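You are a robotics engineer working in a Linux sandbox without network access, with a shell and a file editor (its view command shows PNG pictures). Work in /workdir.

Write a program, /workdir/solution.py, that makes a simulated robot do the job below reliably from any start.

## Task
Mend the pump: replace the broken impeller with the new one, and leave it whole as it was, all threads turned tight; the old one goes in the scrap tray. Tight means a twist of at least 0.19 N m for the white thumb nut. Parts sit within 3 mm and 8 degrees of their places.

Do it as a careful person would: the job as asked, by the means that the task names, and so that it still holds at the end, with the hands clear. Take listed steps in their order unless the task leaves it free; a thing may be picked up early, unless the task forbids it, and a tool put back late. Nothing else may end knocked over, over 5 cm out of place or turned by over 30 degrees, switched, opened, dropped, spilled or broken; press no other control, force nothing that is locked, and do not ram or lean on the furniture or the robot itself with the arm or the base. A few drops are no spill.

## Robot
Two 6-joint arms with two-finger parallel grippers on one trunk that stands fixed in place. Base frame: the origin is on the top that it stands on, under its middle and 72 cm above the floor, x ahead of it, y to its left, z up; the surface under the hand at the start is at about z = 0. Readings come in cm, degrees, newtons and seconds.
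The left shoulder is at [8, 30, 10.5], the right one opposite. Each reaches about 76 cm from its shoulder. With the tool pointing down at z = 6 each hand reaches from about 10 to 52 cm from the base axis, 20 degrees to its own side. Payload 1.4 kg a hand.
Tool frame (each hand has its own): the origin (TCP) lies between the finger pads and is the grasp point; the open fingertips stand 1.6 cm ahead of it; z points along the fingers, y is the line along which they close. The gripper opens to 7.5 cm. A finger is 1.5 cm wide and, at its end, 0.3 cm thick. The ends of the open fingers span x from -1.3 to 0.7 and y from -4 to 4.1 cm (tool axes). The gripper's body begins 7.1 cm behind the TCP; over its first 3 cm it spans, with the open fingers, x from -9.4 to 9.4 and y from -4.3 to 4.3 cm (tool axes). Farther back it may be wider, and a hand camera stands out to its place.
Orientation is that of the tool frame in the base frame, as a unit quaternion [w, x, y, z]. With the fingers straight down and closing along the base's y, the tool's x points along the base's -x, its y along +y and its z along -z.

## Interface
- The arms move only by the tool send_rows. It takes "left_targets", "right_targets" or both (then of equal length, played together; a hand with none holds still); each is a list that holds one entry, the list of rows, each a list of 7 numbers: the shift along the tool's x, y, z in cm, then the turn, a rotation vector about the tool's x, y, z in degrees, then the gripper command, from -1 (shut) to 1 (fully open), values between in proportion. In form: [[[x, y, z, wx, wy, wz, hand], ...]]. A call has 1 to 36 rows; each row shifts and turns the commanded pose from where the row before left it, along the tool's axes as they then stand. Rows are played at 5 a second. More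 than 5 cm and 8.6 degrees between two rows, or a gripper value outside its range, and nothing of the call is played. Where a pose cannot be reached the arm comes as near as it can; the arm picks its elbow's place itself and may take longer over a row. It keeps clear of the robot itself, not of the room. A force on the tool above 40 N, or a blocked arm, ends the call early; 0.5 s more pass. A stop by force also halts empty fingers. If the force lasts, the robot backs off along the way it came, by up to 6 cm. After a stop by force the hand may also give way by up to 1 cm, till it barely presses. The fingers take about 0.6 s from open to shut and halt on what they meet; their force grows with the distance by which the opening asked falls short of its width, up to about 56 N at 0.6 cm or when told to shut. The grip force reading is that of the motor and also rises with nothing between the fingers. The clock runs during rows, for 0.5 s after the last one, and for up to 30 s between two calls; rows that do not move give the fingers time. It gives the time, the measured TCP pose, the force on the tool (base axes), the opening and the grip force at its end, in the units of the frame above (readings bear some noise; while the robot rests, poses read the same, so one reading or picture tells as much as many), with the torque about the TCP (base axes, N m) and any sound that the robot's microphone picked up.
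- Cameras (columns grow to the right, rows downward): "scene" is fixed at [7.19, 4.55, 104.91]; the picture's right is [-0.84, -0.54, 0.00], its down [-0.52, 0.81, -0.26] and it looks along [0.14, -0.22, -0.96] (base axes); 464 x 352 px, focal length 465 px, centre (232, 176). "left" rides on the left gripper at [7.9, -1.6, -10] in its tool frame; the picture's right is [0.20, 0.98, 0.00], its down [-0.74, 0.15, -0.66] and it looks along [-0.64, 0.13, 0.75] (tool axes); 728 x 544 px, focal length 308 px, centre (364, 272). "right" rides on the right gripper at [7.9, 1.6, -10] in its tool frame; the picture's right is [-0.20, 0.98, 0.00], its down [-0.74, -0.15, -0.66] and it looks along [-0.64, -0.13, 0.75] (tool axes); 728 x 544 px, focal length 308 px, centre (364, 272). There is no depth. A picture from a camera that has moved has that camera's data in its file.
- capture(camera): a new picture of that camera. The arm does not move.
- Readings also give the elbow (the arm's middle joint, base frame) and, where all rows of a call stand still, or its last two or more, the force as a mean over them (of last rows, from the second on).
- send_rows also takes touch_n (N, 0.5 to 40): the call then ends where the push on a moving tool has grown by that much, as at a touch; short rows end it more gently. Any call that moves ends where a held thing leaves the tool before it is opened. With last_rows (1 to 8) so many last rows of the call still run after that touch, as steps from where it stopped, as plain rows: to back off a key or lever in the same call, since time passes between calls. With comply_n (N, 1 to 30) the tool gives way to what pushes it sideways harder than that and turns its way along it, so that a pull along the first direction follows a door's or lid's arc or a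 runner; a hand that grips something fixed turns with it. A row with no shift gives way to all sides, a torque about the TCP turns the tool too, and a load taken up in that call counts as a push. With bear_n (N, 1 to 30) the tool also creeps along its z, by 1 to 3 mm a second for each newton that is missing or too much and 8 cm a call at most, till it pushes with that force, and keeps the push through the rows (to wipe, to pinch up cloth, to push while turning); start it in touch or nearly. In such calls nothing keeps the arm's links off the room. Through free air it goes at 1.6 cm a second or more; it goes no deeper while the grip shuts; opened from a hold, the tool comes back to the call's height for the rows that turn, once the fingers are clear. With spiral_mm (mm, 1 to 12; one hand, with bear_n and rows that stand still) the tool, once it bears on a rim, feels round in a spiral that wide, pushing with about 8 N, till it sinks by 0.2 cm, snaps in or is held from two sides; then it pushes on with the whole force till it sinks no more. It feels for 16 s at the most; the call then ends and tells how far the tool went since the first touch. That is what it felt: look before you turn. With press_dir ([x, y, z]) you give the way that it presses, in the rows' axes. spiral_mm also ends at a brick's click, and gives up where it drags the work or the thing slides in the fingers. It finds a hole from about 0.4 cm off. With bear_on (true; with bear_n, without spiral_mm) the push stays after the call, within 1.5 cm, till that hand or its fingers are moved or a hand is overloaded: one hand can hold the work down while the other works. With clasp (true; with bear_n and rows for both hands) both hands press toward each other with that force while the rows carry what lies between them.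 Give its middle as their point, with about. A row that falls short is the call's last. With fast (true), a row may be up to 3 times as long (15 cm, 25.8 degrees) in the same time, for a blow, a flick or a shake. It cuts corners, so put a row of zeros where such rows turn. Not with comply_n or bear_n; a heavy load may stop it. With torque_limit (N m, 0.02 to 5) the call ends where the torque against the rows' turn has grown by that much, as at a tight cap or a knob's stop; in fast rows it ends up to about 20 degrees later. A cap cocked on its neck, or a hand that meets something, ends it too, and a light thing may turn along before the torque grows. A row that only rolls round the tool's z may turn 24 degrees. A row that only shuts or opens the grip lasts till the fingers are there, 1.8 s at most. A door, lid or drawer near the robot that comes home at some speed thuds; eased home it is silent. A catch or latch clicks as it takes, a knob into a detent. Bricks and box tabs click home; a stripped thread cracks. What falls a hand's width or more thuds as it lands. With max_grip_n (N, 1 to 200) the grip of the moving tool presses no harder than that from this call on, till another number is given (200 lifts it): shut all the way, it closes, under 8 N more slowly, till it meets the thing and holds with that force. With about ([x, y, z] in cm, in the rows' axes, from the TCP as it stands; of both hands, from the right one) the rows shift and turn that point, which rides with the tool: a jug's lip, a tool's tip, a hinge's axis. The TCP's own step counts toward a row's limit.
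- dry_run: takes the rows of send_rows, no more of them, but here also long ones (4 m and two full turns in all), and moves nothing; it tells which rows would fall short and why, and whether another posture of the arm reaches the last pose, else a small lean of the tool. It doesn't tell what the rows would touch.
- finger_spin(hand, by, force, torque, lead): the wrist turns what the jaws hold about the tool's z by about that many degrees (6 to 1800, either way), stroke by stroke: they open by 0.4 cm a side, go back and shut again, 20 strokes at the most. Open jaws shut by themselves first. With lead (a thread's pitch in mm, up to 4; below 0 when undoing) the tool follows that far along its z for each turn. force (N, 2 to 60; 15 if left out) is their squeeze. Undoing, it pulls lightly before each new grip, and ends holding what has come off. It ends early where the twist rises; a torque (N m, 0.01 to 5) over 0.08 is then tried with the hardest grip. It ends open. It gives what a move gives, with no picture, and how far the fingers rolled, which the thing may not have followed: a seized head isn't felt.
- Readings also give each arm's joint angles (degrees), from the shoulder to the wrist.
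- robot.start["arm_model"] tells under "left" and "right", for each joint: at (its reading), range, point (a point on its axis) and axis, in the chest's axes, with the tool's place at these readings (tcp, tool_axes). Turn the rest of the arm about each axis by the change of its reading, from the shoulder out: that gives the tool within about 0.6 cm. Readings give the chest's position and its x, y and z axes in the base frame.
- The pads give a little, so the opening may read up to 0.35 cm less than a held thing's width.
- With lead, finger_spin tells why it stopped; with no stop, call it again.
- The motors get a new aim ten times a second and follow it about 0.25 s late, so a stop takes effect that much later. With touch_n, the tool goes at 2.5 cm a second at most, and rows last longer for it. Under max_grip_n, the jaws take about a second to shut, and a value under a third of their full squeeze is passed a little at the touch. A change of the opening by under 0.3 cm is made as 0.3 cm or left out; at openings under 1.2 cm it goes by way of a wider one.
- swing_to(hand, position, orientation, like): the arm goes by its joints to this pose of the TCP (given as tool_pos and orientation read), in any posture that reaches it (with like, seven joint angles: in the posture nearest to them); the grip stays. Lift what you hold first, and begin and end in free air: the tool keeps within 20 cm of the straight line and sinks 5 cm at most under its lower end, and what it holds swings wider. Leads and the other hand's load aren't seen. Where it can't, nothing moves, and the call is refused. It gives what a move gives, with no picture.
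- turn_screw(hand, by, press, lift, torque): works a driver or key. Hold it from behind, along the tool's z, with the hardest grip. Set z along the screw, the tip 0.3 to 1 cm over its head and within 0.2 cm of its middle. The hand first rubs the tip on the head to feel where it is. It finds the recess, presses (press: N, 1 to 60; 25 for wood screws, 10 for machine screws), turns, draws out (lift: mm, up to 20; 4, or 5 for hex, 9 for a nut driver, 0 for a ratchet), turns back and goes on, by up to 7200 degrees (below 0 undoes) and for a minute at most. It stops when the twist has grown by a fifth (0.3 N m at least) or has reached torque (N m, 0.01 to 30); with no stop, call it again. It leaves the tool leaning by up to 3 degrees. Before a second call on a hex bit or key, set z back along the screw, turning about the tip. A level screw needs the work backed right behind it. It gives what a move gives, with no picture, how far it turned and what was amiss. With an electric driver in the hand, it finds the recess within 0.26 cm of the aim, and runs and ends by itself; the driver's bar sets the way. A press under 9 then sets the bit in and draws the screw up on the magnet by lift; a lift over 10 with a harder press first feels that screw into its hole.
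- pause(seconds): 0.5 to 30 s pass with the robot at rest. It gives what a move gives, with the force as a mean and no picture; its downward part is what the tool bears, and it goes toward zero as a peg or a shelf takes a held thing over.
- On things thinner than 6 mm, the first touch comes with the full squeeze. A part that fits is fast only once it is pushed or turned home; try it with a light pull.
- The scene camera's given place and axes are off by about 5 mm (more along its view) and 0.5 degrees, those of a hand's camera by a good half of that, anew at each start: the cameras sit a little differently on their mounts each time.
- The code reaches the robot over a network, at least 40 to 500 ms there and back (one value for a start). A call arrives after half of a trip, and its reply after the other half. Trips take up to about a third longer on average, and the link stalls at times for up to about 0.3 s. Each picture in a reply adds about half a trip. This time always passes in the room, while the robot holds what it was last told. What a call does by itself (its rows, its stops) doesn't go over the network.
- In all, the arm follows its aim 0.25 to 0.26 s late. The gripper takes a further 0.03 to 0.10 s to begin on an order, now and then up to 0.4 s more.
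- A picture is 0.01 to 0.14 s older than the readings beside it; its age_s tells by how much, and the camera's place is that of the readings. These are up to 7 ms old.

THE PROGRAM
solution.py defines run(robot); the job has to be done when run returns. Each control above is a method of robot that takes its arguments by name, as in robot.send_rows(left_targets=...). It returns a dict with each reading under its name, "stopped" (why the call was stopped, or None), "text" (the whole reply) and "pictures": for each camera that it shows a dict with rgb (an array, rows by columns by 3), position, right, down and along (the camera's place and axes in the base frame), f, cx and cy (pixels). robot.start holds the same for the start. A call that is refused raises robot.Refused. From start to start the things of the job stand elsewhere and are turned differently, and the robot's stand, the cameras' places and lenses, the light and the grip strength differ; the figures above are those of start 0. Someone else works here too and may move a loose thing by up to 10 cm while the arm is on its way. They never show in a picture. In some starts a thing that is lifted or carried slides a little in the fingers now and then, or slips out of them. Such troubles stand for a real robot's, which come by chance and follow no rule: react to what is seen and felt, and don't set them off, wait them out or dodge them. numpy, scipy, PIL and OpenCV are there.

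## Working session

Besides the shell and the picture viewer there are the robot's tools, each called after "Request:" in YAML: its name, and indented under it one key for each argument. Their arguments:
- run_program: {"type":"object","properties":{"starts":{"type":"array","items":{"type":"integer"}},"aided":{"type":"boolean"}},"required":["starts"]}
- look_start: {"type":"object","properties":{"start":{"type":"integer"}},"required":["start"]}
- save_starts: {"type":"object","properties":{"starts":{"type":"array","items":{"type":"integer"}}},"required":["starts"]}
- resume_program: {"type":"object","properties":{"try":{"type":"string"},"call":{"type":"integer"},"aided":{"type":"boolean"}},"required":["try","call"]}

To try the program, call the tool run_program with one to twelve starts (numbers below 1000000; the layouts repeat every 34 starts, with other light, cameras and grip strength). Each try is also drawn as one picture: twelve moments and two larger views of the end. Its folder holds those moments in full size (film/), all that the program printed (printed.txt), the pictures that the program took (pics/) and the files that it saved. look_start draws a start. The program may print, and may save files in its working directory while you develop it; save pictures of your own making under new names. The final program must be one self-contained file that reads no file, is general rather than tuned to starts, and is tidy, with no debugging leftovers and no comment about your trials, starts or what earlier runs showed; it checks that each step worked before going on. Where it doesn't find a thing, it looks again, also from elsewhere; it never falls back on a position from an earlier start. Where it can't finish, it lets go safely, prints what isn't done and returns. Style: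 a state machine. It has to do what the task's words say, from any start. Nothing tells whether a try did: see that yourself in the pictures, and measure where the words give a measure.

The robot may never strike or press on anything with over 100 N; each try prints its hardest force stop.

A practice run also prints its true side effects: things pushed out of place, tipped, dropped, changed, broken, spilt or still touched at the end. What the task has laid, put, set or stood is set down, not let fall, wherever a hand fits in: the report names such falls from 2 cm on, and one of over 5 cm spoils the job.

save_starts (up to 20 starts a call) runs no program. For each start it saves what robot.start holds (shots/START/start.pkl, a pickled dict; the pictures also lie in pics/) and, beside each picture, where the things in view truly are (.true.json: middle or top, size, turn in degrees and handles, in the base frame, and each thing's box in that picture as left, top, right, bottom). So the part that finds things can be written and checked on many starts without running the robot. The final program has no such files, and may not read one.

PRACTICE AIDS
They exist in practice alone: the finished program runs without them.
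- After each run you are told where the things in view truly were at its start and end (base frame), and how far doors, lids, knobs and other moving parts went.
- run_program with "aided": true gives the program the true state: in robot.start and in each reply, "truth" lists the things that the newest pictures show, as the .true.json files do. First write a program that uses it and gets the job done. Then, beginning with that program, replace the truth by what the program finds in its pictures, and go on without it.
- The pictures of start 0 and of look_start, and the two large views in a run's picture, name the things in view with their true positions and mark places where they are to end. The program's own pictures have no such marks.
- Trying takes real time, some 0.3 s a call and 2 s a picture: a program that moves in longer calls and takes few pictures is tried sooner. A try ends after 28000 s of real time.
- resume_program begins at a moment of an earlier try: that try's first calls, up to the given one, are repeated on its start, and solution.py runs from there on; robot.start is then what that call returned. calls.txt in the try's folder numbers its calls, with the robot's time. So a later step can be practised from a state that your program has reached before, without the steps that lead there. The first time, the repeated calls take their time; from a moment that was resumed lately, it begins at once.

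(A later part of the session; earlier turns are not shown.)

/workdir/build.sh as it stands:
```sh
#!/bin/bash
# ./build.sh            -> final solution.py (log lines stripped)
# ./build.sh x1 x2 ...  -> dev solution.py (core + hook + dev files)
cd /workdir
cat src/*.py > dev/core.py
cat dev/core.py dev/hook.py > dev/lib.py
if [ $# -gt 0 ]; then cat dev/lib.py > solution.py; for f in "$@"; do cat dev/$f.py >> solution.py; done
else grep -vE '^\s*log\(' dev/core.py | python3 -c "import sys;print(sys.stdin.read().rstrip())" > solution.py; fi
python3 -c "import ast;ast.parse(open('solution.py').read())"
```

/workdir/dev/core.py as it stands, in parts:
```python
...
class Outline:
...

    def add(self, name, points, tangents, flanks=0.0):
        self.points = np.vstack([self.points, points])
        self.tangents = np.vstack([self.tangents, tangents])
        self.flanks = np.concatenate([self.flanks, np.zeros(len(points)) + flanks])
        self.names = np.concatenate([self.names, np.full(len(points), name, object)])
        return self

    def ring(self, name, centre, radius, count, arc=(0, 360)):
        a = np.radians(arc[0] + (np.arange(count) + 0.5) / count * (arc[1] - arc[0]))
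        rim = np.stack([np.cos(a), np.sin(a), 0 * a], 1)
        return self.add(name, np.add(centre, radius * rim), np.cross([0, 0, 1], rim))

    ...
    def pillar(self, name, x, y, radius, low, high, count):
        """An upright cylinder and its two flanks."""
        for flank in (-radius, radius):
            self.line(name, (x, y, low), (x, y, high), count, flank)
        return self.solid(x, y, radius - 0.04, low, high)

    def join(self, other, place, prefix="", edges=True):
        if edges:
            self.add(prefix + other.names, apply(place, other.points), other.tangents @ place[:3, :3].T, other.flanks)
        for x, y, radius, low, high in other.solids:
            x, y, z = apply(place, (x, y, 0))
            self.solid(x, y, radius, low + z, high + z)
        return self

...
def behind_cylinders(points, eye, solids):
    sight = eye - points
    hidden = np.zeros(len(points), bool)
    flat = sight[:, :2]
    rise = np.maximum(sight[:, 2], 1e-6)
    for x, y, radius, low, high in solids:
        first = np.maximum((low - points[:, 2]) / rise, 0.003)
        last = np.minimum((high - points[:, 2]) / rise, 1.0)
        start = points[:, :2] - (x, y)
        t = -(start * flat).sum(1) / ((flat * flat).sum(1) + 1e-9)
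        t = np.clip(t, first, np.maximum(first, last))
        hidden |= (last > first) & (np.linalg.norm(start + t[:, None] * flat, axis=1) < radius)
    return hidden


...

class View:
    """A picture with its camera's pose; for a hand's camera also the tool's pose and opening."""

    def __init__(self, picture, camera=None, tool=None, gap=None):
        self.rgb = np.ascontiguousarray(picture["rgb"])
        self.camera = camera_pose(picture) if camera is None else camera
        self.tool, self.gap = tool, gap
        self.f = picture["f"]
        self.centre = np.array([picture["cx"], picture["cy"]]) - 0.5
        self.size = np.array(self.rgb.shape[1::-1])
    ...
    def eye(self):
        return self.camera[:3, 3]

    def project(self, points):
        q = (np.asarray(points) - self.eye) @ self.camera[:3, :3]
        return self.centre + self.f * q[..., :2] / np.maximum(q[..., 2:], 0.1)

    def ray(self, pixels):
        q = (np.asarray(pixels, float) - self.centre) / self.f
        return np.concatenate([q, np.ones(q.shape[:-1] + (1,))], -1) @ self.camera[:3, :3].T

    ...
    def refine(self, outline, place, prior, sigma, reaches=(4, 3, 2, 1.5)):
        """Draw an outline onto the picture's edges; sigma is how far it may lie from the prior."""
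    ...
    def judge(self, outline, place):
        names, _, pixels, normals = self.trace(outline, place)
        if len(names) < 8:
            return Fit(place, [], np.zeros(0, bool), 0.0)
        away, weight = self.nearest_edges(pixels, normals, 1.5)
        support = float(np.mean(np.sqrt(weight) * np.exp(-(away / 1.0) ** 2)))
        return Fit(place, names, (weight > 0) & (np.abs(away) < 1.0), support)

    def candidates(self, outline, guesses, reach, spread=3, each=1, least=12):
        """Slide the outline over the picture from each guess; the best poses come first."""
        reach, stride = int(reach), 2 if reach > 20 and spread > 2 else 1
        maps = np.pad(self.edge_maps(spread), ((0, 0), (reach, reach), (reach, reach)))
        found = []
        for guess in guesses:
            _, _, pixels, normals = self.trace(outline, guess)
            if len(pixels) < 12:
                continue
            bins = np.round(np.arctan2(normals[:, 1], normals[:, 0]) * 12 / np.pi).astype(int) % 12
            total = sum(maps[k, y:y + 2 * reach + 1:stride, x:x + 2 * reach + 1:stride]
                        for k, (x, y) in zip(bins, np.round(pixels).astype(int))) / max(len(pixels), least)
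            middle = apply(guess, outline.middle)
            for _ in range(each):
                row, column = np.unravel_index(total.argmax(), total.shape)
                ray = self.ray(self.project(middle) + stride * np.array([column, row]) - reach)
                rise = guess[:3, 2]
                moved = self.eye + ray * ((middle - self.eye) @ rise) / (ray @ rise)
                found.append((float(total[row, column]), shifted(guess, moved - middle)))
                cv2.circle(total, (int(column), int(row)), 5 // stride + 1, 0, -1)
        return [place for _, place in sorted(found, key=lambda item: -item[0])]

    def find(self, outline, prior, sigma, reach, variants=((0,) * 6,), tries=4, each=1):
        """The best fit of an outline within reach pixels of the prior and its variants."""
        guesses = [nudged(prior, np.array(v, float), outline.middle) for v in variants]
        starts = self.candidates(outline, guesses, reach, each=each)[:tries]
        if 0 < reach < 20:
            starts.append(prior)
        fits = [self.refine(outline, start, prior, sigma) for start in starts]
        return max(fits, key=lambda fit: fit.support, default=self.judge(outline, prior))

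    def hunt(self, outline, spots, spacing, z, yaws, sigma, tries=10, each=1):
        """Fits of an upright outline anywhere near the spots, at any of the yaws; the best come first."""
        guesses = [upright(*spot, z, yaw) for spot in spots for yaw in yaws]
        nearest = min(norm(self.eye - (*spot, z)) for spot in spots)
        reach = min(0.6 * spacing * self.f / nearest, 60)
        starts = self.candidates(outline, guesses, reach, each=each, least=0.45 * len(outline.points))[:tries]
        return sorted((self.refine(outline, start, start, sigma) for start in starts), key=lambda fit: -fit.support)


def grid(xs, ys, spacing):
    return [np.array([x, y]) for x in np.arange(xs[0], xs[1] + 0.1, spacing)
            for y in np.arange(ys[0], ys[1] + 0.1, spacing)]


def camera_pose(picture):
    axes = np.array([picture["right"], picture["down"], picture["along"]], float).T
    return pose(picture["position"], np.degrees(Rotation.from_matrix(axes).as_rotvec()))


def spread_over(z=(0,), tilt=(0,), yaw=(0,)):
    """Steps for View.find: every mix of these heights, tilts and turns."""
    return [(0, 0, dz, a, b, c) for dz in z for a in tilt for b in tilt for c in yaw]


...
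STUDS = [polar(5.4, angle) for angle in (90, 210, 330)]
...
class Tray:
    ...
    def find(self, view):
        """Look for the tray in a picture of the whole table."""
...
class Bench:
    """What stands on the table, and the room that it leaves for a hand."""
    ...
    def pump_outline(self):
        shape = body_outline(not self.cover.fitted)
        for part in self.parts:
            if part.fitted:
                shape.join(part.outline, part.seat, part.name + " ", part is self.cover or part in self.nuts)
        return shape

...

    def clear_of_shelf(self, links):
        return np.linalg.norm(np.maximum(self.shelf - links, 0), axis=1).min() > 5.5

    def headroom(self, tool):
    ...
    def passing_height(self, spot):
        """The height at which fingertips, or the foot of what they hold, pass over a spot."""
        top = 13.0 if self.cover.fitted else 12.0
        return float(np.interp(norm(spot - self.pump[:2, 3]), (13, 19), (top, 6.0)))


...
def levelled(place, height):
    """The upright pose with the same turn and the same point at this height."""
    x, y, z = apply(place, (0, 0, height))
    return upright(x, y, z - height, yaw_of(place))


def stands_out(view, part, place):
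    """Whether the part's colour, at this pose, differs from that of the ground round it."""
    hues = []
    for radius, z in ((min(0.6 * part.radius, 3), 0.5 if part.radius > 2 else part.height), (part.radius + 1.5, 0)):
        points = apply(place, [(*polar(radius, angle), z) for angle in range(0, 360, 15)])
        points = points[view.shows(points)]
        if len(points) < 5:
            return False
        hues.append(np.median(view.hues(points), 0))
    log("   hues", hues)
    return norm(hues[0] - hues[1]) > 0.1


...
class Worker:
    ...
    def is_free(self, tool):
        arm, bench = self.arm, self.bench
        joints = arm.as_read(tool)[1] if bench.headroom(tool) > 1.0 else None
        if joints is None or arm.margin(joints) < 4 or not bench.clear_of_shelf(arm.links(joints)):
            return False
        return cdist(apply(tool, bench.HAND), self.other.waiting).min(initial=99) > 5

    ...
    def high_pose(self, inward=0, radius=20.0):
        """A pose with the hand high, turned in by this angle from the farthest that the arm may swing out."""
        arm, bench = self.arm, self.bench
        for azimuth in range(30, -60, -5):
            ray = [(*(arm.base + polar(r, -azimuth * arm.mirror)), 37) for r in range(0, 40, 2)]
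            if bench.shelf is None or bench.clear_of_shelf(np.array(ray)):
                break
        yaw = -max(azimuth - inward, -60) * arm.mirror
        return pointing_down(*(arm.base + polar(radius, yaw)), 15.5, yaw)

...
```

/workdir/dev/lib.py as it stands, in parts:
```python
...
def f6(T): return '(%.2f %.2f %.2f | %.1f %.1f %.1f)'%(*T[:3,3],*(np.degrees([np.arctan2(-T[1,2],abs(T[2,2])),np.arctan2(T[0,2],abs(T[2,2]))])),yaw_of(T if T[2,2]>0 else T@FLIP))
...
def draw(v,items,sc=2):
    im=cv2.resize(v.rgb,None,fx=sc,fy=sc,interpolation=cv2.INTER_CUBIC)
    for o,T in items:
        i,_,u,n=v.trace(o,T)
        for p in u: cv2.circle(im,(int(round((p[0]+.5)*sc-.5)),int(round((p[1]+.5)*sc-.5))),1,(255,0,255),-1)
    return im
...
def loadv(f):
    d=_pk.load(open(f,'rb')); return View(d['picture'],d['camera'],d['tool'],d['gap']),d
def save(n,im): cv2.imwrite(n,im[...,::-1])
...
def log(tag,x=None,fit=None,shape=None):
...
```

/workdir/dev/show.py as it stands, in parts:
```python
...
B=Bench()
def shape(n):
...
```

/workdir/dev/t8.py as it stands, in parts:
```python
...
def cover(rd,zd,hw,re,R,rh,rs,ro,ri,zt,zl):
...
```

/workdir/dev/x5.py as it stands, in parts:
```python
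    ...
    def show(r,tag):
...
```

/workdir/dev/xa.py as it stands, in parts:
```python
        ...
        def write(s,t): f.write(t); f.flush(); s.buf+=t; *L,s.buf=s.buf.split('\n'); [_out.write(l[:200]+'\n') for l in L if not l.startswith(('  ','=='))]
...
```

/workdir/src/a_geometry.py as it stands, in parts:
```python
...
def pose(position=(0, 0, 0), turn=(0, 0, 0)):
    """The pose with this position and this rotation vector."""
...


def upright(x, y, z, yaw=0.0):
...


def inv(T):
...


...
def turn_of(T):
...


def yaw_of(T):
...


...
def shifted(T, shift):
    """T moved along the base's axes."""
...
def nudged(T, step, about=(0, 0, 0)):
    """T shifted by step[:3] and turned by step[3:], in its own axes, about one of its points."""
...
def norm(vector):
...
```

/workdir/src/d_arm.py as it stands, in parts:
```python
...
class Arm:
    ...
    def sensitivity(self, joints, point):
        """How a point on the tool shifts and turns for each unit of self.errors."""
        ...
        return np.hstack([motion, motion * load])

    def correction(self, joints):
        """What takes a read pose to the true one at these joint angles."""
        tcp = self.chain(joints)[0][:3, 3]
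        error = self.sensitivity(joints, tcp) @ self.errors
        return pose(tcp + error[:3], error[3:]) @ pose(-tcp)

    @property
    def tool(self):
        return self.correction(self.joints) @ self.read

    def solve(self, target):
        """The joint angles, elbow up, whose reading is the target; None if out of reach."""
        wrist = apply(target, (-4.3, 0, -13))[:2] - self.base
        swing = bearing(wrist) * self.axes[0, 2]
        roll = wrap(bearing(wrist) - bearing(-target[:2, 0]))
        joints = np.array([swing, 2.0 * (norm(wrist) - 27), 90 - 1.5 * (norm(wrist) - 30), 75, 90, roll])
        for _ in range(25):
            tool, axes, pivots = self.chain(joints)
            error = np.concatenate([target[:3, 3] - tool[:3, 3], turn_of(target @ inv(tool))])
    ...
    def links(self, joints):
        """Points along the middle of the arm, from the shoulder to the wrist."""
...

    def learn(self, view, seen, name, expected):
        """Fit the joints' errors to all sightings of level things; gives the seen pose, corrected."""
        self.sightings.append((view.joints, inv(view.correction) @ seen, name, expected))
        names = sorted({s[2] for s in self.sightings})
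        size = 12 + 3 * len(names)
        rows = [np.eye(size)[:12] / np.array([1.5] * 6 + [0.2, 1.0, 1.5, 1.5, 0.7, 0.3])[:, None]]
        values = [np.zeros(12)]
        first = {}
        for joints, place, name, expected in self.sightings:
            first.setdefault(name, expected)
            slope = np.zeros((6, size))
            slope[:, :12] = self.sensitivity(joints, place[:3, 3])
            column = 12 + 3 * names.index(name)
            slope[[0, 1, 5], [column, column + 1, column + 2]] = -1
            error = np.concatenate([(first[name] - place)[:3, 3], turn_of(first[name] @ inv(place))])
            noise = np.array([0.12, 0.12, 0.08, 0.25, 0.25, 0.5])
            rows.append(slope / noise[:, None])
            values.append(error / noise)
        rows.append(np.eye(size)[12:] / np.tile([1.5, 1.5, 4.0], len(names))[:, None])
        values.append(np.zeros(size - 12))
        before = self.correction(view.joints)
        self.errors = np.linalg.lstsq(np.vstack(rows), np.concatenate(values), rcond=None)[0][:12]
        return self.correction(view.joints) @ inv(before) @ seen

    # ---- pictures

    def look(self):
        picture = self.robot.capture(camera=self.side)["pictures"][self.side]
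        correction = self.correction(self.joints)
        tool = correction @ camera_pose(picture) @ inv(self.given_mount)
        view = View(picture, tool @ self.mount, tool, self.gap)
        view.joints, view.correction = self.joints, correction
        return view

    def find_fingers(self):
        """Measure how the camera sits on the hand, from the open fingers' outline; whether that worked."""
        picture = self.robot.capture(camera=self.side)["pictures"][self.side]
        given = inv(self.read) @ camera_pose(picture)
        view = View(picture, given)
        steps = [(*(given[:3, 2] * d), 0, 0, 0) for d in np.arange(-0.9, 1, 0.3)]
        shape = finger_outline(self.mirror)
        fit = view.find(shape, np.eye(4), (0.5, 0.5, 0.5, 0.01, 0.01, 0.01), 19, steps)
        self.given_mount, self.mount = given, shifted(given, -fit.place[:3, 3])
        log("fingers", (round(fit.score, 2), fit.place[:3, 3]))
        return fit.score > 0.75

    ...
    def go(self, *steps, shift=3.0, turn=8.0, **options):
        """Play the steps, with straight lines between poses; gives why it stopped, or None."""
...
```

View /tmp/m.png

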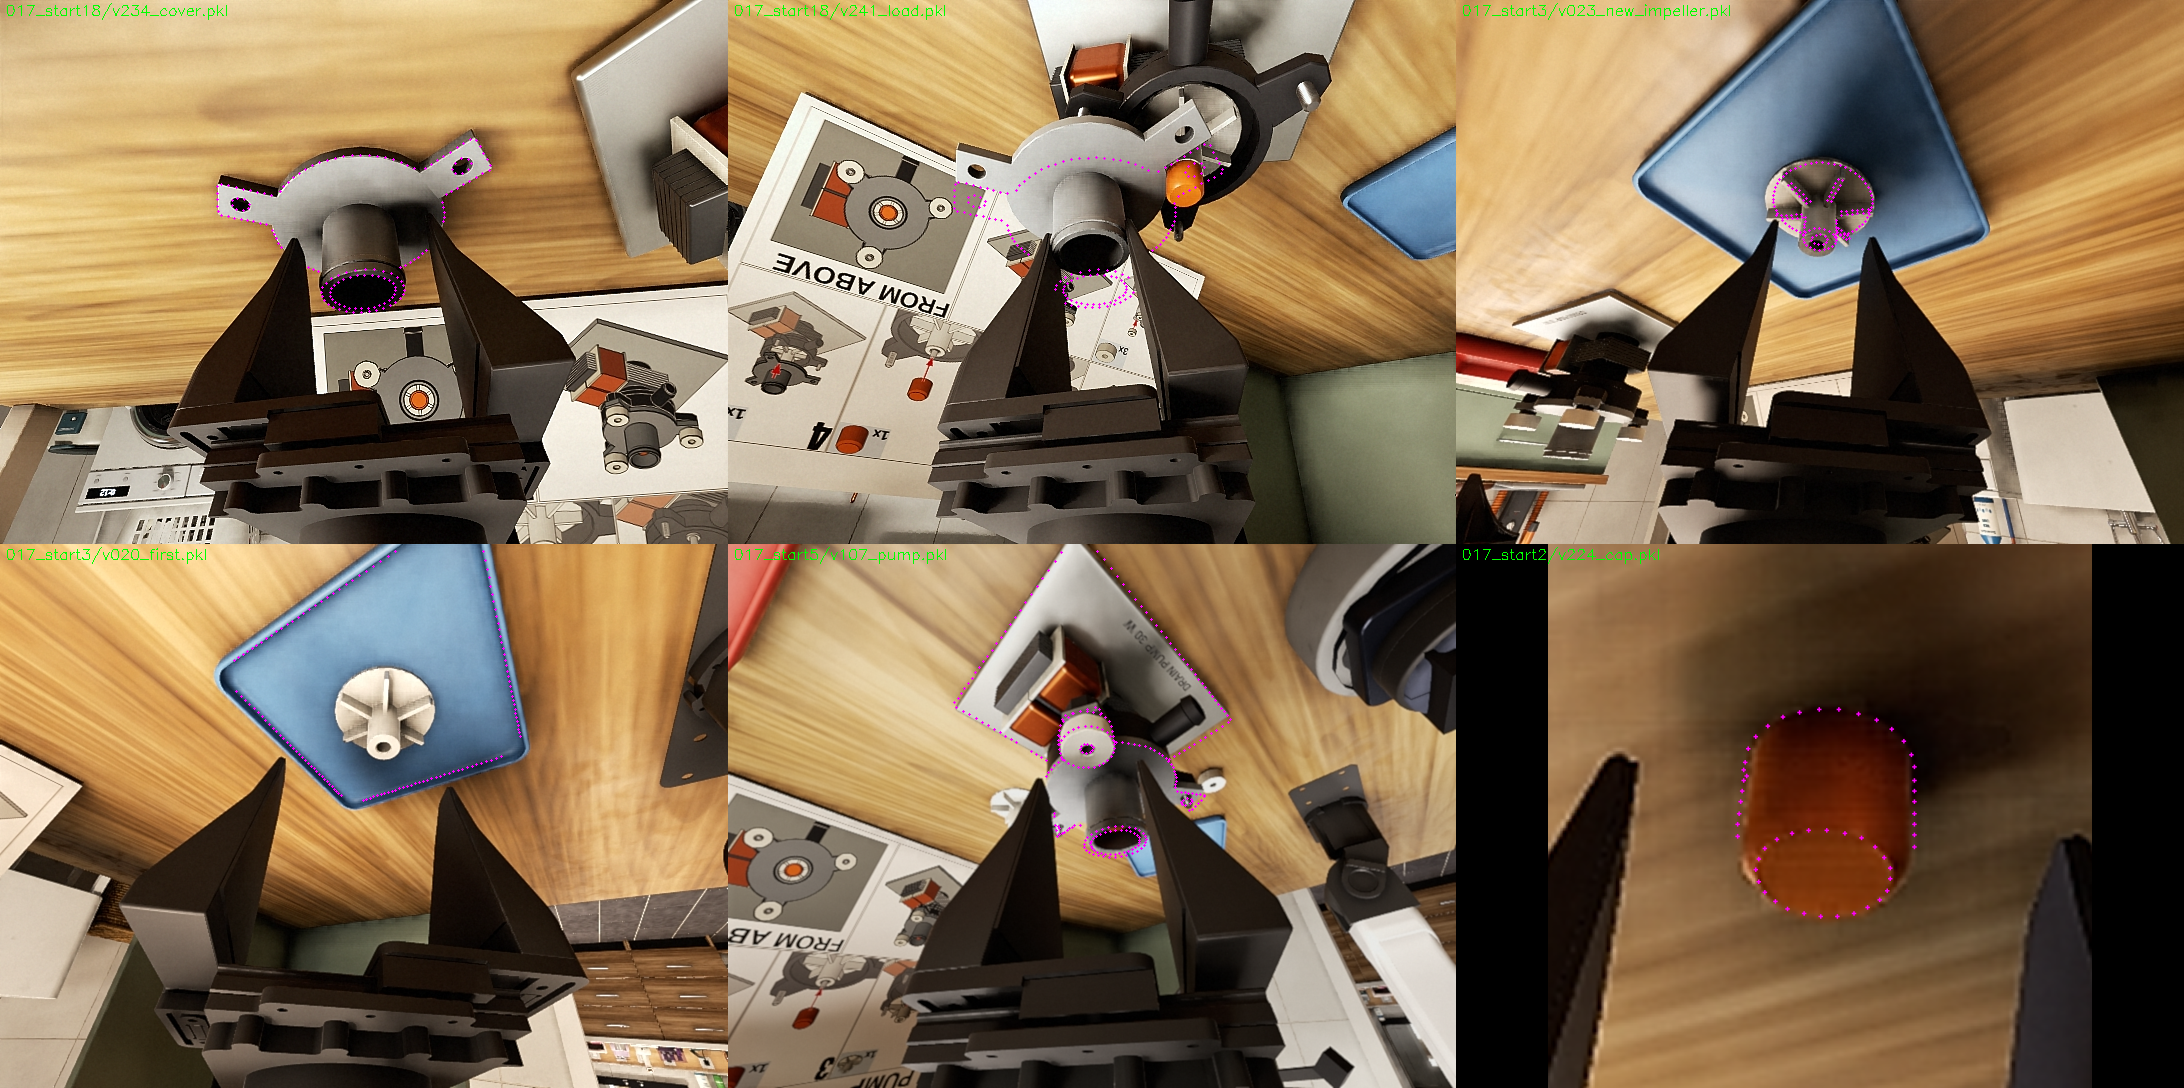

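```bash
cd /workdir; cat > dev/t18.py <<'E'
from show import *
def both(run,n,fitted,h=130):
    v,d=loadv(f'{run}/v{n:03d}_load.pkl'); _,e=loadv(f'{run}/v{n:03d}_pump.pkl')
    sh=shape(fitted); 
    for s in STUDS: sh.pillar('stud',*s,0.3,8.5,9.25,4).ring('top',(*s,9.28),0.3,8)
    sh.join(B.nuts[0].outline,inv(e['P'])@d['P'],edges=False)
    im=draw(v,[(sh,e['P']),(B.nuts[0].outline,d['P'])],3); c=(v.project(d['P'][:3,3])*3).astype(int)
    return im[max(c[1]-3*h,0):max(c[1]-3*h,0)+6*h,c[0]-3*h:c[0]+3*h]
save('/tmp/m.png',np.hstack([both('runs/017_start7',321,'pumpc1'),both('runs/017_start7',333,'pumpc1')]))
E
python3 dev/t18.py; grep -h "see load" runs/017_start*/log.txt | awk '{print $4}' | sort -n | tr '\n' ' '
```

```text
0.16 0.19 0.21 0.21 0.21 0.21 0.21 0.22 0.26 0.26 0.46 0.50 0.50 0.51 0.52 0.52 0.53 0.53 0.53 0.54 0.55 0.57 0.58 0.59 0.60 0.60 0.61 0.62 0.62 0.64 0.65 0.65 0.65 0.66 0.66 0.66 0.66 0.67 0.67 0.67 0.67 0.68 0.68 0.68 0.68 0.69 0.69 0.69 0.69 0.69 0.69 0.70 0.71 0.71 0.71 0.71 0.71 0.72 0.72 0.73 0.73 0.73 0.73 0.73 0.74 0.74 0.74 0.74 0.75 0.77 0.77 0.78 0.79 0.79 0.80 0.80 0.81 0.82 0.83 0.83 0.83 0.83 0.84 0.84 0.84 0.84 0.84 0.85 0.85 0.85 0.85 0.86 0.87 0.89 
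```

View /tmp/m.png

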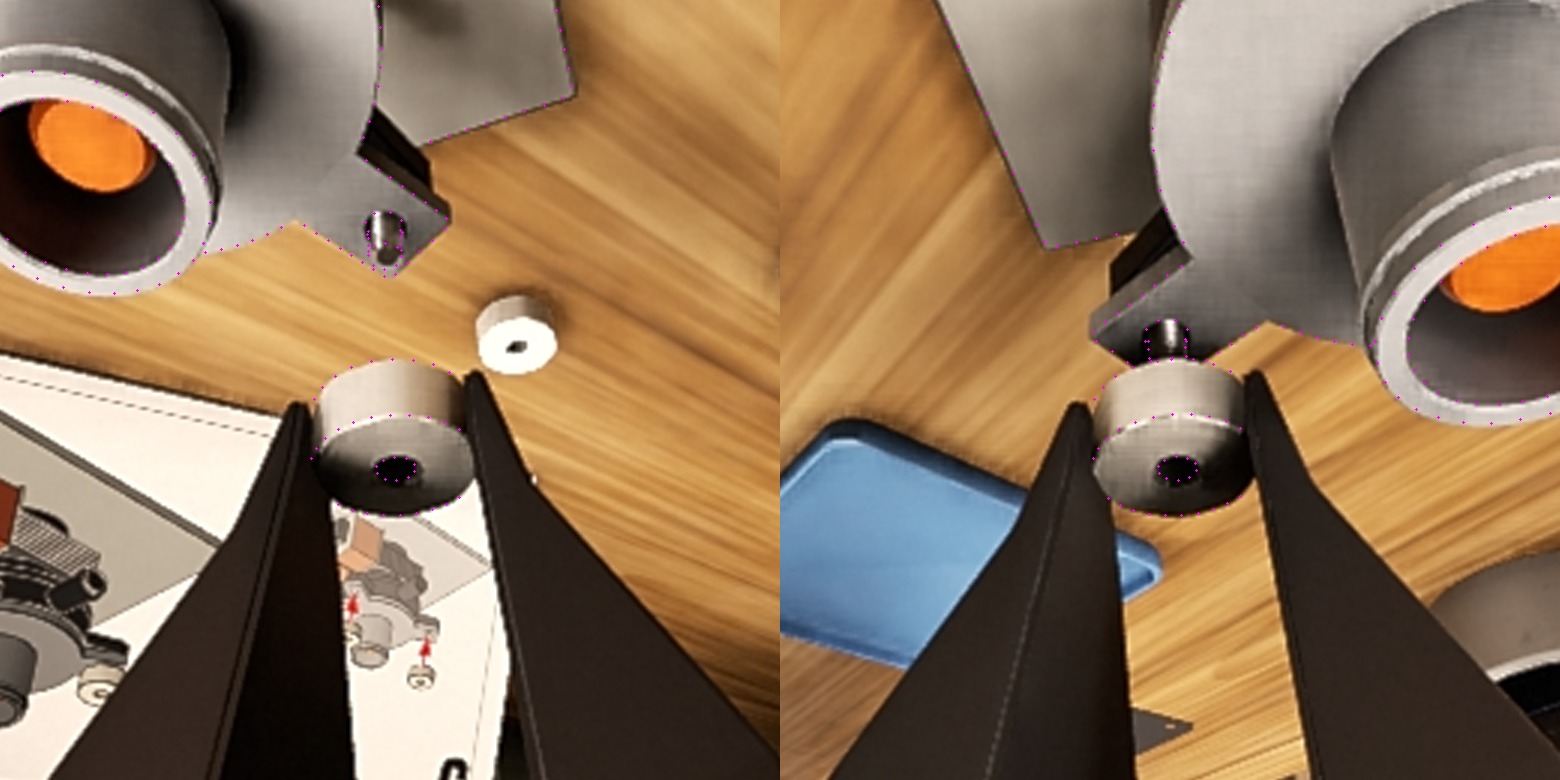

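```bash
cd /workdir
grep "see pump\|see first" runs/017_start5/log.txt | cut -c1-75 | tail -22
cat > dev/t19.py <<'E'
from show import *
import time
v,d=loadv('runs/017_start5/v107_pump.pkl'); sh=shape('pumpc3'); P=d['P']
for sig in ((0.6,0.6,0.3,0.8,0.8,2),(1,1,0.6,2,2,3),(2,2,2,5,5,5)):
  for var in ([(0,)*6],spread_over((-.5,0,.5),(-1.5,1.5),(0,))):
    t=time.time(); f=v.find(sh,levelled(P,9),sig,30,var,8); print(sig,len(var),round(f.score,2),f6(f.place),round(time.time()-t,2))
E
python3 dev/t19.py; ls runs/017_start5/pics | tail -3; cat runs/017_start5/pics/$(ls runs/017_start5/pics | tail -2 | head -1) | head -c 600; grep -rn "capture" runs/001*/printed.txt runs/002*/printed.txt 2>/dev/null | head
```

```text
  #7 see first 0.38 n=313 (17.80 -6.03 0.35 | 2.5 1.5 -84.7) | body[17.7,-4
  #9 see first 0.44 n=348 (17.96 -6.41 0.01 | 0.4 3.1 -82.9) | body[17.7,-4
  #11 see first 0.70 n=315 (17.64 -6.48 0.10 | -0.7 3.3 -84.8) | body[17.7,
  #16 see first 0.80 n=97 (25.95 22.29 0.00 | 0.2 2.4 66.7) | new[25.6,22.2
  #18 see first 0.86 n=111 (26.47 22.37 -0.23 | 1.5 1.0 66.3) | new[25.6,22
  #20 see first 0.69 n=102 (25.79 22.24 -0.15 | -0.8 -1.0 61.2) | new[25.6,
  #39 see pump 0.83 n=251 (19.29 -5.91 -0.16 | -1.8 0.0 -84.2) | body[17.7,
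  #45 see pump 0.63 n=273 (18.96 -5.94 -0.03 | -1.4 -0.2 -83.5) | body[17.7
  #49 see pump 0.72 n=263 (18.86 -6.04 -0.01 | -1.7 0.3 -83.0) | body[17.7,
  #53 see pump 0.70 n=272 (18.85 -6.03 -0.04 | -1.7 0.0 -83.1) | body[17.7,
  #71 see pump 0.66 n=276 (19.61 -5.61 0.18 | -1.0 -0.4 -83.8) | body[17.7,
  #77 see pump 0.76 n=226 (19.36 -5.62 0.19 | -1.1 0.2 -82.9) | body[17.7,-
  #81 see pump 0.72 n=229 (19.32 -5.64 0.18 | -1.3 -0.0 -83.0) | body[17.7,
  #85 see pump 0.73 n=230 (19.30 -5.64 0.18 | -1.3 0.0 -83.0) | body[17.7,-
  #89 see pump 0.72 n=230 (19.32 -5.69 0.18 | -1.3 0.1 -83.0) | body[17.7,-
  #107 see pump 0.41 n=273 (19.05 -5.98 0.19 | -0.5 0.1 -85.2) | body[17.7,
(0.6, 0.6, 0.3, 0.8, 0.8, 2) 1 0.41 (19.15 -5.85 -0.11 | -0.0 -0.7 -84.4) 0.08
(0.6, 0.6, 0.3, 0.8, 0.8, 2) 12 0.77 (19.23 -5.83 -0.21 | -1.7 -0.4 -83.6) 0.11
(1, 1, 0.6, 2, 2, 3) 1 0.45 (19.17 -5.82 -0.12 | 0.1 -0.9 -84.2) 0.02
(1, 1, 0.6, 2, 2, 3) 12 0.77 (19.24 -5.83 -0.21 | -1.7 -0.4 -83.7) 0.11
(2, 2, 2, 5, 5, 5) 1 0.47 (19.18 -5.80 -0.12 | 0.2 -0.9 -84.1) 0.02
(2, 2, 2, 5, 5, 5) 12 0.76 (19.24 -5.83 -0.21 | -1.8 -0.4 -83.7) 0.11
137_right.png
140_right.json
140_right.png
{"position": [9.86, -19.38, 21.5], "right": [-0.7497, 0.6553, 0.0926], "down": [0.4519, 0.4047, 0.7949], "along": [0.4835, 0.6377, -0.5996], "f": 308.5, "cx": 364.0, "cy": 272.0, "age_s": 0.047}
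```

```bash
cd /workdir; cat > dev/ed.py <<'E'
def sub(f,a,b):
    f='/workdir/src/'+f+'.py' if '/' not in f else f
    s=open(f).read(); assert s.count(a)==1,(f,s.count(a),a); open(f,'w').write(s.replace(a,b))
def cut(f,a,b,new):
    f='/workdir/src/'+f+'.py' if '/' not in f else f
    s=open(f).read(); assert s.count(a)==1,(f,s.count(a),a); i=s.index(a); j=s.index(b,i+1) if b else len(s); open(f,'w').write(s[:i]+new+s[j:])
E
cp -r src old/src_run017; python3 - <<'E'
import sys; sys.path.insert(0,'dev')
from ed import *
sub('b_vision','''    rise = np.maximum(sight[:, 2], 1e-6)
    for x, y, radius, low, high in solids:
        first = np.maximum((low - points[:, 2]) / rise, 0.003)
        last = np.minimum((high - points[:, 2]) / rise, 1.0)
''','''    rise = np.where(np.abs(sight[:, 2]) < 1e-6, 1e-6, sight[:, 2])
    for x, y, radius, low, high in solids:
        levels = (low - points[:, 2]) / rise, (high - points[:, 2]) / rise
        first, last = np.maximum(np.minimum(*levels), 0.003), np.minimum(np.maximum(*levels), 1.0)
''')
sub('b_vision','''                rise = guess[:3, 2]
                moved = self.eye + ray * ((middle - self.eye) @ rise) / (ray @ rise)
''','''                moved = self.eye + ray * (middle - self.eye)[2] / min(ray[2], -1e-3)
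''')
sub('b_vision','''        fits = [self.refine(outline, start, prior, sigma) for start in starts]
        return max(fits, key=lambda fit: fit.support, default=self.judge(outline, prior))
''','''        fits = [self.refine(outline, start, prior, sigma) for start in starts]
        return self.polish(outline, best_of(fits + [self.judge(outline, prior)][len(fits):]), prior, sigma)

    def polish(self, outline, fit, prior, sigma):
        """Start afresh from poses close to a fit for as long as that finds a better one."""
        size = np.linalg.norm(outline.points - outline.middle, axis=1).mean()
        hop = np.minimum([0, 0, 0.3] + [np.degrees(0.12 / size)] * 3, sigma)
        hops = np.vstack([np.diag(hop)[2:], hop * [(0, 0, a, b, c, 0) for a in (-1, 0, 1) for b in (-1, 1) for c in (-1, 1)],
                          -np.diag(hop)[2:]])
        for _ in range(4):
            starts = self.candidates(outline, [nudged(fit.place, step, outline.middle) for step in hops], 5)[:5]
            better = best_of([fit] + [self.refine(outline, start, prior, sigma, (2.5, 2, 1.5)) for start in starts])
            if better.support < fit.support + 0.005:
                break
            fit = better
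        return fit
''')
sub('b_vision','''class View:
''','''def best_of(fits):
    return max(fits, key=lambda fit: fit.support)


class View:
''')
sub('b_vision',"best_of(fits + [self.judge(outline, prior)][len(fits):])","best_of(fits or [self.judge(outline, prior)])")
E
./build.sh one xa; cat > dev/t20.py <<'E'
from show import *
import time,re
sh=Bench().pump_outline(); rng=np.random.default_rng(0)
for f in sorted(glob.glob('runs/017_start*/v0[01][0-9]_first.pkl')):
    n=int(f.split('/v')[1][:3]); v,d=loadv(f); old=v.judge(sh,d['P']).score
    if old<0.3: continue
    o=f"{f[5:22]} old {old:.2f}"
    for k in range(3):
        P=shifted(levelled(d['P'],8),(*rng.normal(0,1.2,2),0)); P=nudged(P,np.r_[0,0,rng.normal(0,.5),rng.normal(0,2,3)],(0,0,8))
        t=time.time(); fit=v.find(sh,P,(2,2,2,5,5,5),100,spread_over((-1.4,-.7,0,.7,1.4),(-4.5,-1.5,1.5,4.5),(-4,0,4)),tries=10); o+=f" | {fit.score:.2f} {f6(fit.place)} {time.time()-t:.1f}"
    print(o)
E
python3 dev/t20.py
```

```text
017_start18/v007_ old 0.86 | 0.86 (32.42 -5.69 0.30 | 1.6 -0.2 -47.4) 1.2 | 0.86 (32.42 -5.69 0.30 | 1.6 -0.2 -47.4) 1.4 | 0.86 (32.42 -5.69 0.30 | 1.6 -0.2 -47.4) 1.3
017_start18/v009_ old 0.83 | 0.85 (32.23 -6.58 0.06 | 0.4 0.9 -47.9) 1.2 | 0.85 (32.22 -6.58 0.06 | 0.4 0.9 -47.9) 1.1 | 0.85 (32.22 -6.58 0.06 | 0.4 0.9 -47.9) 1.1
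017_start18/v011_ old 0.80 | 0.81 (32.67 -6.63 -0.02 | 0.4 -0.4 -49.6) 1.3 | 0.81 (32.67 -6.63 -0.01 | 0.4 -0.4 -49.6) 1.1 | 0.81 (32.68 -6.63 -0.01 | 0.4 -0.5 -49.6) 1.1
017_start2/v007_f old 0.81 | 0.81 (16.15 2.90 0.03 | 1.4 -1.1 -89.9) 1.2 | 0.82 (16.15 2.90 0.03 | 1.4 -1.1 -89.9) 1.4 | 0.81 (16.15 2.90 0.03 | 1.4 -1.1 -89.9) 1.1
017_start2/v009_f old 0.88 | 0.88 (15.50 1.58 0.04 | -1.2 0.4 -89.0) 1.2 | 0.88 (15.50 1.58 0.04 | -1.2 0.5 -89.0) 1.2 | 0.88 (15.50 1.58 0.04 | -1.2 0.4 -89.0) 1.1
017_start2/v011_f old 0.84 | 0.85 (15.56 2.32 -0.00 | 0.5 0.1 -86.5) 1.4 | 0.85 (15.56 2.32 -0.00 | 0.5 0.1 -86.5) 1.1 | 0.85 (15.56 2.32 -0.00 | 0.5 0.1 -86.5) 1.1
017_start26/v011_ old 0.37 | 0.77 (15.26 15.03 -0.06 | 0.6 2.0 -151.5) 1.3 | 0.78 (15.27 15.03 -0.06 | 0.7 1.9 -151.4) 1.4 | 0.77 (15.27 15.03 -0.06 | 0.7 1.9 -151.4) 1.2
017_start26/v013_ old 0.84 | 0.84 (15.23 15.50 0.02 | 1.7 2.0 -151.4) 1.1 | 0.84 (15.23 15.50 0.02 | 1.7 2.0 -151.4) 1.2 | 0.84 (15.23 15.50 0.02 | 1.7 2.0 -151.4) 1.1
017_start26/v015_ old 0.81 | 0.82 (16.64 13.98 0.07 | -0.8 -0.7 -152.6) 1.2 | 0.81 (16.64 13.98 0.07 | -0.8 -0.7 -152.6) 1.2 | 0.81 (16.66 13.99 0.07 | -0.8 -0.8 -152.6) 1.2
017_start3/v007_f old 0.85 | 0.85 (27.08 -5.36 0.32 | 1.8 -1.7 -99.1) 1.2 | 0.85 (27.08 -5.36 0.32 | 1.8 -1.7 -99.1) 1.2 | 0.85 (27.08 -5.36 0.32 | 1.8 -1.7 -99.1) 1.1
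017_start3/v009_f old 0.82 | 0.82 (25.93 -6.54 -0.04 | -0.1 0.3 -99.6) 1.2 | 0.82 (25.93 -6.54 -0.04 | -0.1 0.3 -99.6) 1.2 | 0.24 (25.95 -6.14 1.29 | -0.8 -5.2 -99.7) 1.2
017_start3/v011_f old 0.88 | 0.88 (26.11 -6.42 0.00 | 0.5 0.2 -100.3) 1.3 | 0.88 (26.11 -6.42 -0.01 | 0.4 0.2 -100.3) 1.1 | 0.29 (26.47 -7.39 0.75 | -0.2 -0.6 -101.6) 1.4
017_start5/v007_f old 0.38 | 0.89 (17.84 -6.60 -0.04 | -2.2 2.8 -84.5) 1.3 | 0.89 (17.84 -6.60 -0.04 | -2.2 2.8 -84.5) 1.1 | 0.88 (17.83 -6.60 -0.04 | -2.2 2.8 -84.5) 1.3
017_start5/v009_f old 0.44 | 0.82 (17.99 -6.78 0.06 | -2.4 2.8 -84.6) 1.4 | 0.83 (17.99 -6.78 0.07 | -2.4 2.8 -84.6) 1.6 | 0.84 (18.00 -6.78 0.06 | -2.4 2.8 -84.5) 1.4
017_start5/v011_f old 0.70 | 0.91 (17.67 -6.72 0.06 | -2.1 3.0 -84.4) 1.3 | 0.19 (18.62 -6.84 -1.95 | 1.5 1.5 -81.3) 1.2 | 0.90 (17.67 -6.72 0.06 | -2.1 3.1 -84.4) 1.3
017_start7/v010_f old 0.85 | 0.19 (42.21 -7.90 -1.30 | -0.8 -1.8 -123.4) 1.3 | 0.86 (30.10 -13.28 0.29 | 1.5 -1.2 -125.9) 1.2 | 0.85 (30.10 -13.28 0.29 | 1.5 -1.2 -125.9) 1.2
017_start7/v012_f old 0.87 | 0.87 (29.48 -14.16 -0.01 | -0.0 0.1 -125.8) 1.4 | 0.87 (29.49 -14.16 -0.02 | -0.0 0.0 -125.8) 1.1 | 0.86 (29.48 -14.16 -0.01 | -0.0 0.0 -125.8) 1.3
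017_start7/v014_f old 0.88 | 0.88 (29.37 -14.06 0.01 | 0.4 -0.1 -126.0) 1.2 | 0.89 (29.37 -14.06 0.01 | 0.4 -0.1 -126.0) 1.2 | 0.89 (29.37 -14.06 0.01 | 0.4 -0.1 -126.0) 1.3
017_start8/v009_f old 0.80 | 0.80 (24.99 17.95 0.44 | -2.3 -3.5 -25.3) 1.4 | 0.79 (24.99 17.96 0.44 | -2.3 -3.5 -25.3) 1.4 | 0.80 (25.00 17.95 0.44 | -2.3 -3.5 -25.3) 1.4
017_start8/v011_f old 0.86 | 0.88 (23.08 19.25 -0.05 | 0.2 0.4 -25.0) 1.3 | 0.86 (23.08 19.25 -0.05 | 0.3 0.3 -25.1) 1.2 | 0.87 (23.08 19.25 -0.05 | 0.3 0.4 -25.1) 1.3
017_start8/v013_f old 0.85 | 0.85 (23.46 19.44 0.02 | 0.6 -0.7 -26.3) 1.4 | 0.85 (23.46 19.44 0.02 | 0.6 -0.7 -26.3) 1.2 | 0.85 (23.46 19.44 0.02 | 0.6 -0.7 -26.3) 1.3
```

```bash
cd /workdir; cat > dev/t21.py <<'E'
from show import *
import time,re
def wide(v,sh,P):
    side=P[:3,:3].T@v.tool[:3,1]
    var=[(0,0,z,*(side*a)) for z in np.arange(-2,.5,.4) for a in range(-20,21,5)]
    return v.find(sh,P,(1,1,1,8,8,8),60,var,tries=8)
for run,ns,n in ((18,(241,247,254,261),'cover'),(7,(321,327,333,335,345,350,359),'nut'),(8,(191,195),'cap'),(8,(169,173),'new'),(8,(235,240,247,298,306),'nut')):
  for k in ns:
    v,d=loadv(f'runs/017_start{run}/v{k}_load.pkl'); sh=shape(n); P=d['P']; P=levelled(P,1)
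    a=v.find(sh,P,(0.2,0.2,0.08,2,2,2),10); b=v.find(sh,P,(0.3,0.3,0.15,6,6,4),12); t=time.time(); c=wide(v,sh,P)
    print(run,k,*[f"| {f.score:.2f} {f.support:.2f} {f6(f.place)}" for f in (a,b,c)],f"{time.time()-t:.1f}")
E
python3 dev/t21.py
```

```text
18 241 | 0.17 0.12 (34.93 -8.63 11.53 | 0.6 1.0 -53.6) | 0.39 0.26 (34.09 -9.21 11.26 | -0.5 -3.2 -48.4) | 0.66 0.51 (35.07 -9.33 9.94 | -7.7 -6.2 -52.2) 0.3
18 247 | 0.21 0.13 (33.69 -6.28 10.35 | 0.4 1.0 -51.6) | 0.26 0.18 (33.55 -6.19 10.43 | -3.0 -0.8 -49.7) | 0.34 0.21 (31.45 -8.36 10.18 | -8.6 9.0 -50.1) 0.3
18 254 | 0.27 0.19 (31.76 -4.23 10.17 | -0.6 1.6 -49.9) | 0.34 0.23 (31.88 -4.17 10.25 | 0.8 -1.5 -50.2) | 0.80 0.65 (30.79 -5.58 8.63 | -9.8 8.6 -46.1) 0.3
18 261 | 0.28 0.17 (31.85 -4.43 10.02 | -0.8 0.9 -51.0) | 0.31 0.21 (32.34 -4.27 10.09 | 1.2 -3.8 -50.9) | 0.53 0.39 (30.20 -6.17 9.07 | -9.7 9.9 -51.3) 0.3
7 321 | 0.77 0.63 (29.80 -8.87 12.90 | -0.2 0.5 55.6) | 0.74 0.61 (29.82 -8.86 12.88 | -0.4 0.8 55.6) | 0.79 0.66 (29.92 -8.78 12.79 | 0.4 0.2 55.6) 0.1
7 327 | 0.72 0.58 (30.00 -8.75 9.64 | 0.5 -0.3 152.7) | 0.68 0.57 (30.00 -8.72 9.62 | 1.0 -0.6 152.7) | 0.69 0.57 (29.94 -8.65 9.56 | 1.4 -0.3 152.7) 0.1
7 333 | 0.68 0.56 (29.85 -8.91 9.62 | 0.3 0.1 152.5) | 0.65 0.56 (29.84 -8.89 9.61 | 0.7 -0.0 152.5) | 0.72 0.60 (29.81 -8.85 9.57 | 1.0 0.0 152.5) 0.1
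7 335 | 0.72 0.63 (29.71 -8.97 9.49 | 0.2 0.2 152.7) | 0.70 0.62 (29.70 -8.96 9.49 | 0.6 0.1 152.7) | 0.72 0.64 (29.69 -8.94 9.47 | 0.8 0.2 152.7) 0.1
7 345 | 0.67 0.49 (29.74 -8.94 9.58 | 0.8 0.7 149.5) | 0.74 0.59 (29.72 -8.89 9.56 | 2.4 3.9 149.5) | 0.82 0.65 (29.62 -8.78 9.47 | 2.8 4.6 149.5) 0.1
7 350 | 0.77 0.58 (29.73 -8.81 9.62 | 0.9 0.5 149.6) | 0.79 0.63 (29.70 -8.76 9.60 | 2.0 2.8 149.6) | 0.84 0.67 (29.60 -8.66 9.50 | 2.3 3.8 149.6) 0.1
7 359 | 0.69 0.56 (29.71 -8.86 9.62 | 0.7 1.1 149.6) | 0.77 0.63 (29.66 -8.82 9.59 | 1.2 2.3 149.6) | 0.79 0.67 (29.57 -8.72 9.49 | 1.5 3.3 149.6) 0.1
8 191 | 0.52 0.49 (23.55 18.97 11.98 | 0.1 0.7 -27.1) | 0.57 0.54 (23.49 18.98 12.00 | 0.4 1.4 -27.1) | 0.72 0.65 (23.25 18.98 12.18 | -0.2 2.5 -27.1) 0.1
8 195 | 0.70 0.62 (23.37 19.06 10.91 | 0.2 0.4 -27.2) | 0.69 0.62 (23.35 19.07 10.92 | 0.9 0.7 -27.2) | 0.71 0.64 (23.33 19.08 10.93 | 1.0 0.8 -27.2) 0.1
8 169 | 0.61 0.46 (23.54 18.92 12.05 | 0.2 -0.5 33.7) | 0.66 0.50 (23.63 18.86 11.90 | 0.5 -0.3 32.6) | 0.71 0.51 (23.80 18.83 11.80 | -0.5 -0.5 32.9) 0.1
8 173 | 0.67 0.50 (23.45 19.07 10.82 | 0.3 0.1 33.4) | 0.65 0.50 (23.35 19.09 10.82 | -0.3 -1.6 30.2) | 0.66 0.49 (23.37 19.08 10.78 | -0.7 -1.5 35.3) 0.1
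8 235 | 0.72 0.52 (25.80 23.58 12.68 | 0.3 1.8 -26.1) | 0.74 0.56 (25.79 23.58 12.67 | 0.5 2.7 -26.1) | 0.74 0.57 (25.91 23.57 12.58 | 0.8 1.9 -26.1) 0.1
8 240 | 0.82 0.64 (25.81 24.17 9.64 | 0.8 -0.1 50.9) | 0.82 0.65 (25.81 24.20 9.63 | 1.4 -0.1 50.9) | 0.85 0.67 (25.83 24.29 9.56 | 1.8 -0.4 50.9) 0.1
8 247 | 0.87 0.67 (25.64 24.46 9.63 | 0.6 -0.2 50.9) | 0.87 0.69 (25.65 24.50 9.60 | 1.2 -0.2 50.9) | 0.85 0.70 (25.68 24.61 9.52 | 1.7 -0.5 50.9) 0.1
8 298 | 0.66 0.54 (18.53 18.50 13.10 | 0.0 0.6 -26.3) | 0.75 0.59 (18.52 18.49 13.09 | -0.4 1.6 -26.3) | 0.80 0.63 (18.58 18.45 13.04 | -1.4 2.0 -26.3) 0.1
8 306 | 0.69 0.57 (18.07 18.74 9.98 | 0.5 -0.5 60.5) | 0.69 0.58 (18.09 18.77 9.95 | 0.8 -1.1 60.5) | 0.71 0.60 (18.12 18.82 9.91 | 1.2 -1.3 60.5) 0.2
```

```bash
cd /workdir; python3 - <<'E'
import sys; sys.path.insert(0,'dev')
from ed import *
sub('b_vision','''    def add(self, name, points''','''    @property
    def size(self):
        return float(np.linalg.norm(self.points - self.middle, axis=1).mean())

    def add(self, name, points''')
sub('b_vision','''        size = np.linalg.norm(outline.points - outline.middle, axis=1).mean()
        hop = np.minimum([0, 0, 0.3] + [np.degrees(0.12 / size)] * 3, sigma)
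''','''        hop = np.minimum([0, 0, 0.3] + [7 / outline.size] * 3, sigma)
''')
cut('d_arm','    def learn(','    # ---- pictures','''    def learn(self, view, outline, place, floor, anchored=False):
        """Fit the joints' errors to all sightings of things that stand level on a floor of known height.

        Anchored sightings are all of one thing in one place. Corrects the view, and gives the place anew.
        """
        middle = pose(outline.middle)
        noise = np.array([0.12, 0.12, 0.06 + 0.2 / outline.size, 2.2 / outline.size, 2.2 / outline.size, 0.5])
        weights = np.array([anchored, anchored, 1, 1, 1, anchored]) / noise
        self.sightings.append((view.joints, inv(view.correction) @ place @ middle, floor + middle[2, 3], weights))
        rows = [np.diag(1 / np.array([1.5] * 6 + [0.2, 1.0, 1.5, 1.5, 0.7, 0.3] + [3.0, 3.0, 6.0]))]
        values = [np.zeros(15)]
        for joints, seen, height, weights in self.sightings:
            first = self.sightings[0][1] if weights[0] else seen
            level = upright(*first[:2, 3], height, yaw_of(first))
            slope = np.hstack([self.sensitivity(joints, seen[:3, 3]), -np.eye(6)[:, [0, 1, 5]]])
            rows.append(slope * weights[:, None])
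            values.append(np.concatenate([(level - seen)[:3, 3], turn_of(level @ inv(seen))]) * weights)
        self.errors = np.linalg.lstsq(np.vstack(rows), np.concatenate(values), rcond=None)[0][:12]
        change = self.correction(view.joints) @ inv(view.correction)
        view.camera, view.tool, view.correction = change @ view.camera, change @ view.tool, change @ view.correction
        return change @ place

''')
sub('d_arm','''        correction = self.correction(self.joints)
        tool = correction @ camera_pose(picture) @ inv(self.given_mount)
        view = View(picture, tool @ self.mount, tool, self.gap)
        view.joints, view.correction = self.joints, correction
''','''        self.read = camera_pose(picture) @ inv(self.given_mount)
        view = View(picture, self.tool @ self.mount, self.tool, self.gap)
        view.joints, view.correction = self.joints, self.correction(self.joints)
''')
sub('d_arm','''        given = inv(self.read) @ camera_pose(picture)
''','''        self.go(1)
        given = inv(self.read) @ camera_pose(picture)
''')
sub('e_bench','''    def clear_of_shelf(self, links):
        return np.linalg.norm(np.maximum(self.shelf - links, 0), axis=1).min() > 5.5
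''','''    def shelf_room(self, links):
        return float(np.linalg.norm(np.maximum(self.shelf - links, 0), axis=1).min())
''')
sub('e_bench','''        top = 13.0 if self.cover.fitted else 12.0
        return float(np.interp(norm(spot - self.pump[:2, 3]), (13, 19), (top, 6.0)))
''','''        return float(np.interp(norm(spot - self.pump[:2, 3]), (13, 19), (self.ceiling, 6.0)))

    @property
    def ceiling(self):
        return 13.5 if self.cover.fitted else 13.0
''')
sub('e_bench','''    log("   hues", hues)
''','')
sub('f_worker','not bench.clear_of_shelf(arm.links(joints))','bench.shelf_room(arm.links(joints)) < 6')
sub('f_worker','bench.clear_of_shelf(np.array(ray))','bench.shelf_room(np.array(ray)) > 9')
E
grep -h "stroke\|twist" runs/017_start*/log.txt | grep -v stopped | sed 's/.*Tz=\([^ ]*\).*/\1/' | sort -n | uniq -c | awk '{printf "%s:%s ",$2,$1}'; echo; grep -h drawn runs/017_start*/log.txt | cut -c1-170 | grep "gap=1.5"; python3 - <<'E'
import pickle
s=pickle.load(open('/workdir/shots/0/start.pkl','rb')); print(s.keys())
E
grep -m3 -n "capture" runs/00*/printed.txt | head -5
```

```text
-0.14:1 -0.13:1 -0.12:2 -0.11:7 -0.1:15 -0.09:27 -0.08:33 -0.07:31 -0.06:31 -0.05:26 -0.04:25 -0.03:16 -0.02:6 -0.01:1 0.0:2 0.01:1 0.02:1 0.03:3 0.04:4 0.05:8 0.06:4 0.07:10 0.08:3 0.09:4 0.1:1 0.11:2 0.12:1 0.16:1 0.24:1 0.32:1 0.35:1 0.4:2 0.41:1 0.42:1 0.46:1 
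  #152 t=517.3 drawn (32.43 -6.55 11.09 | 0.5 -0.0 41.7) lag=[-0.16 -0.14  0.11] F=[ 0.3  1.6 -0.9] Tz=-0.02 gap=1.58  {'heard': 'pop'} | body[32.4,-6.5,5.2]y-49t0 cap[32
  #150 t=422.3 drawn (15.57 1.99 10.94 | -0.5 -0.1 -71.2) lag=[0.12 0.06 0.19] F=[ 0.2 -0.3 -2.4] Tz=0.03 gap=1.54  {'heard': 'pop'} | body[14.9,2.2,5.2]y-85t0 cap[15.0,2
  #162 t=530.1 drawn (29.71 -13.95 11.06 | 0.4 -0.2 34.3) lag=[-0.28 -0.06  0.06] F=[-0.3 -0.9 -1.6] Tz=0.01 gap=1.52  {'heard': 'pop'} | body[29.8,-14.3,5.2]y-126t0 cap[
  #178 t=565.3 drawn (29.56 -14.11 9.32 | 0.1 0.3 34.1) lag=[-0.07 -0.02  0.07] F=[-3.6 -2.3 -1.7] Tz=0.04 gap=1.58   | body[29.8,-14.3,5.2]y-126t0 bro[29.9,-14.2,9.1]y-1
  #136 t=411.5 drawn (23.46 19.10 10.96 | -0.2 -0.8 -32.2) lag=[-0.12 -0.04  0.16] F=[ 0.9 -2.  -0.3] Tz=0.03 gap=1.58  {'heard': 'pop'} | body[24.1,19.6,5.2]y-26t0 cap[2
dict_keys(['stopped', 'text', 'clock', 'left_tool_pos', 'left_orientation', 'left_force', 'left_wrist_torque', 'left_finger_gap', 'left_finger_force', 'left_joint angles', 'left_elbow', 'right_tool_pos', 'right_orientation', 'right_force', 'right_wrist_torque', 'right_finger_gap', 'right_finger_force', 'right_joint angles', 'right_elbow', 'chest position', 'chest axes', 'pictures', 'arm_model'])
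```

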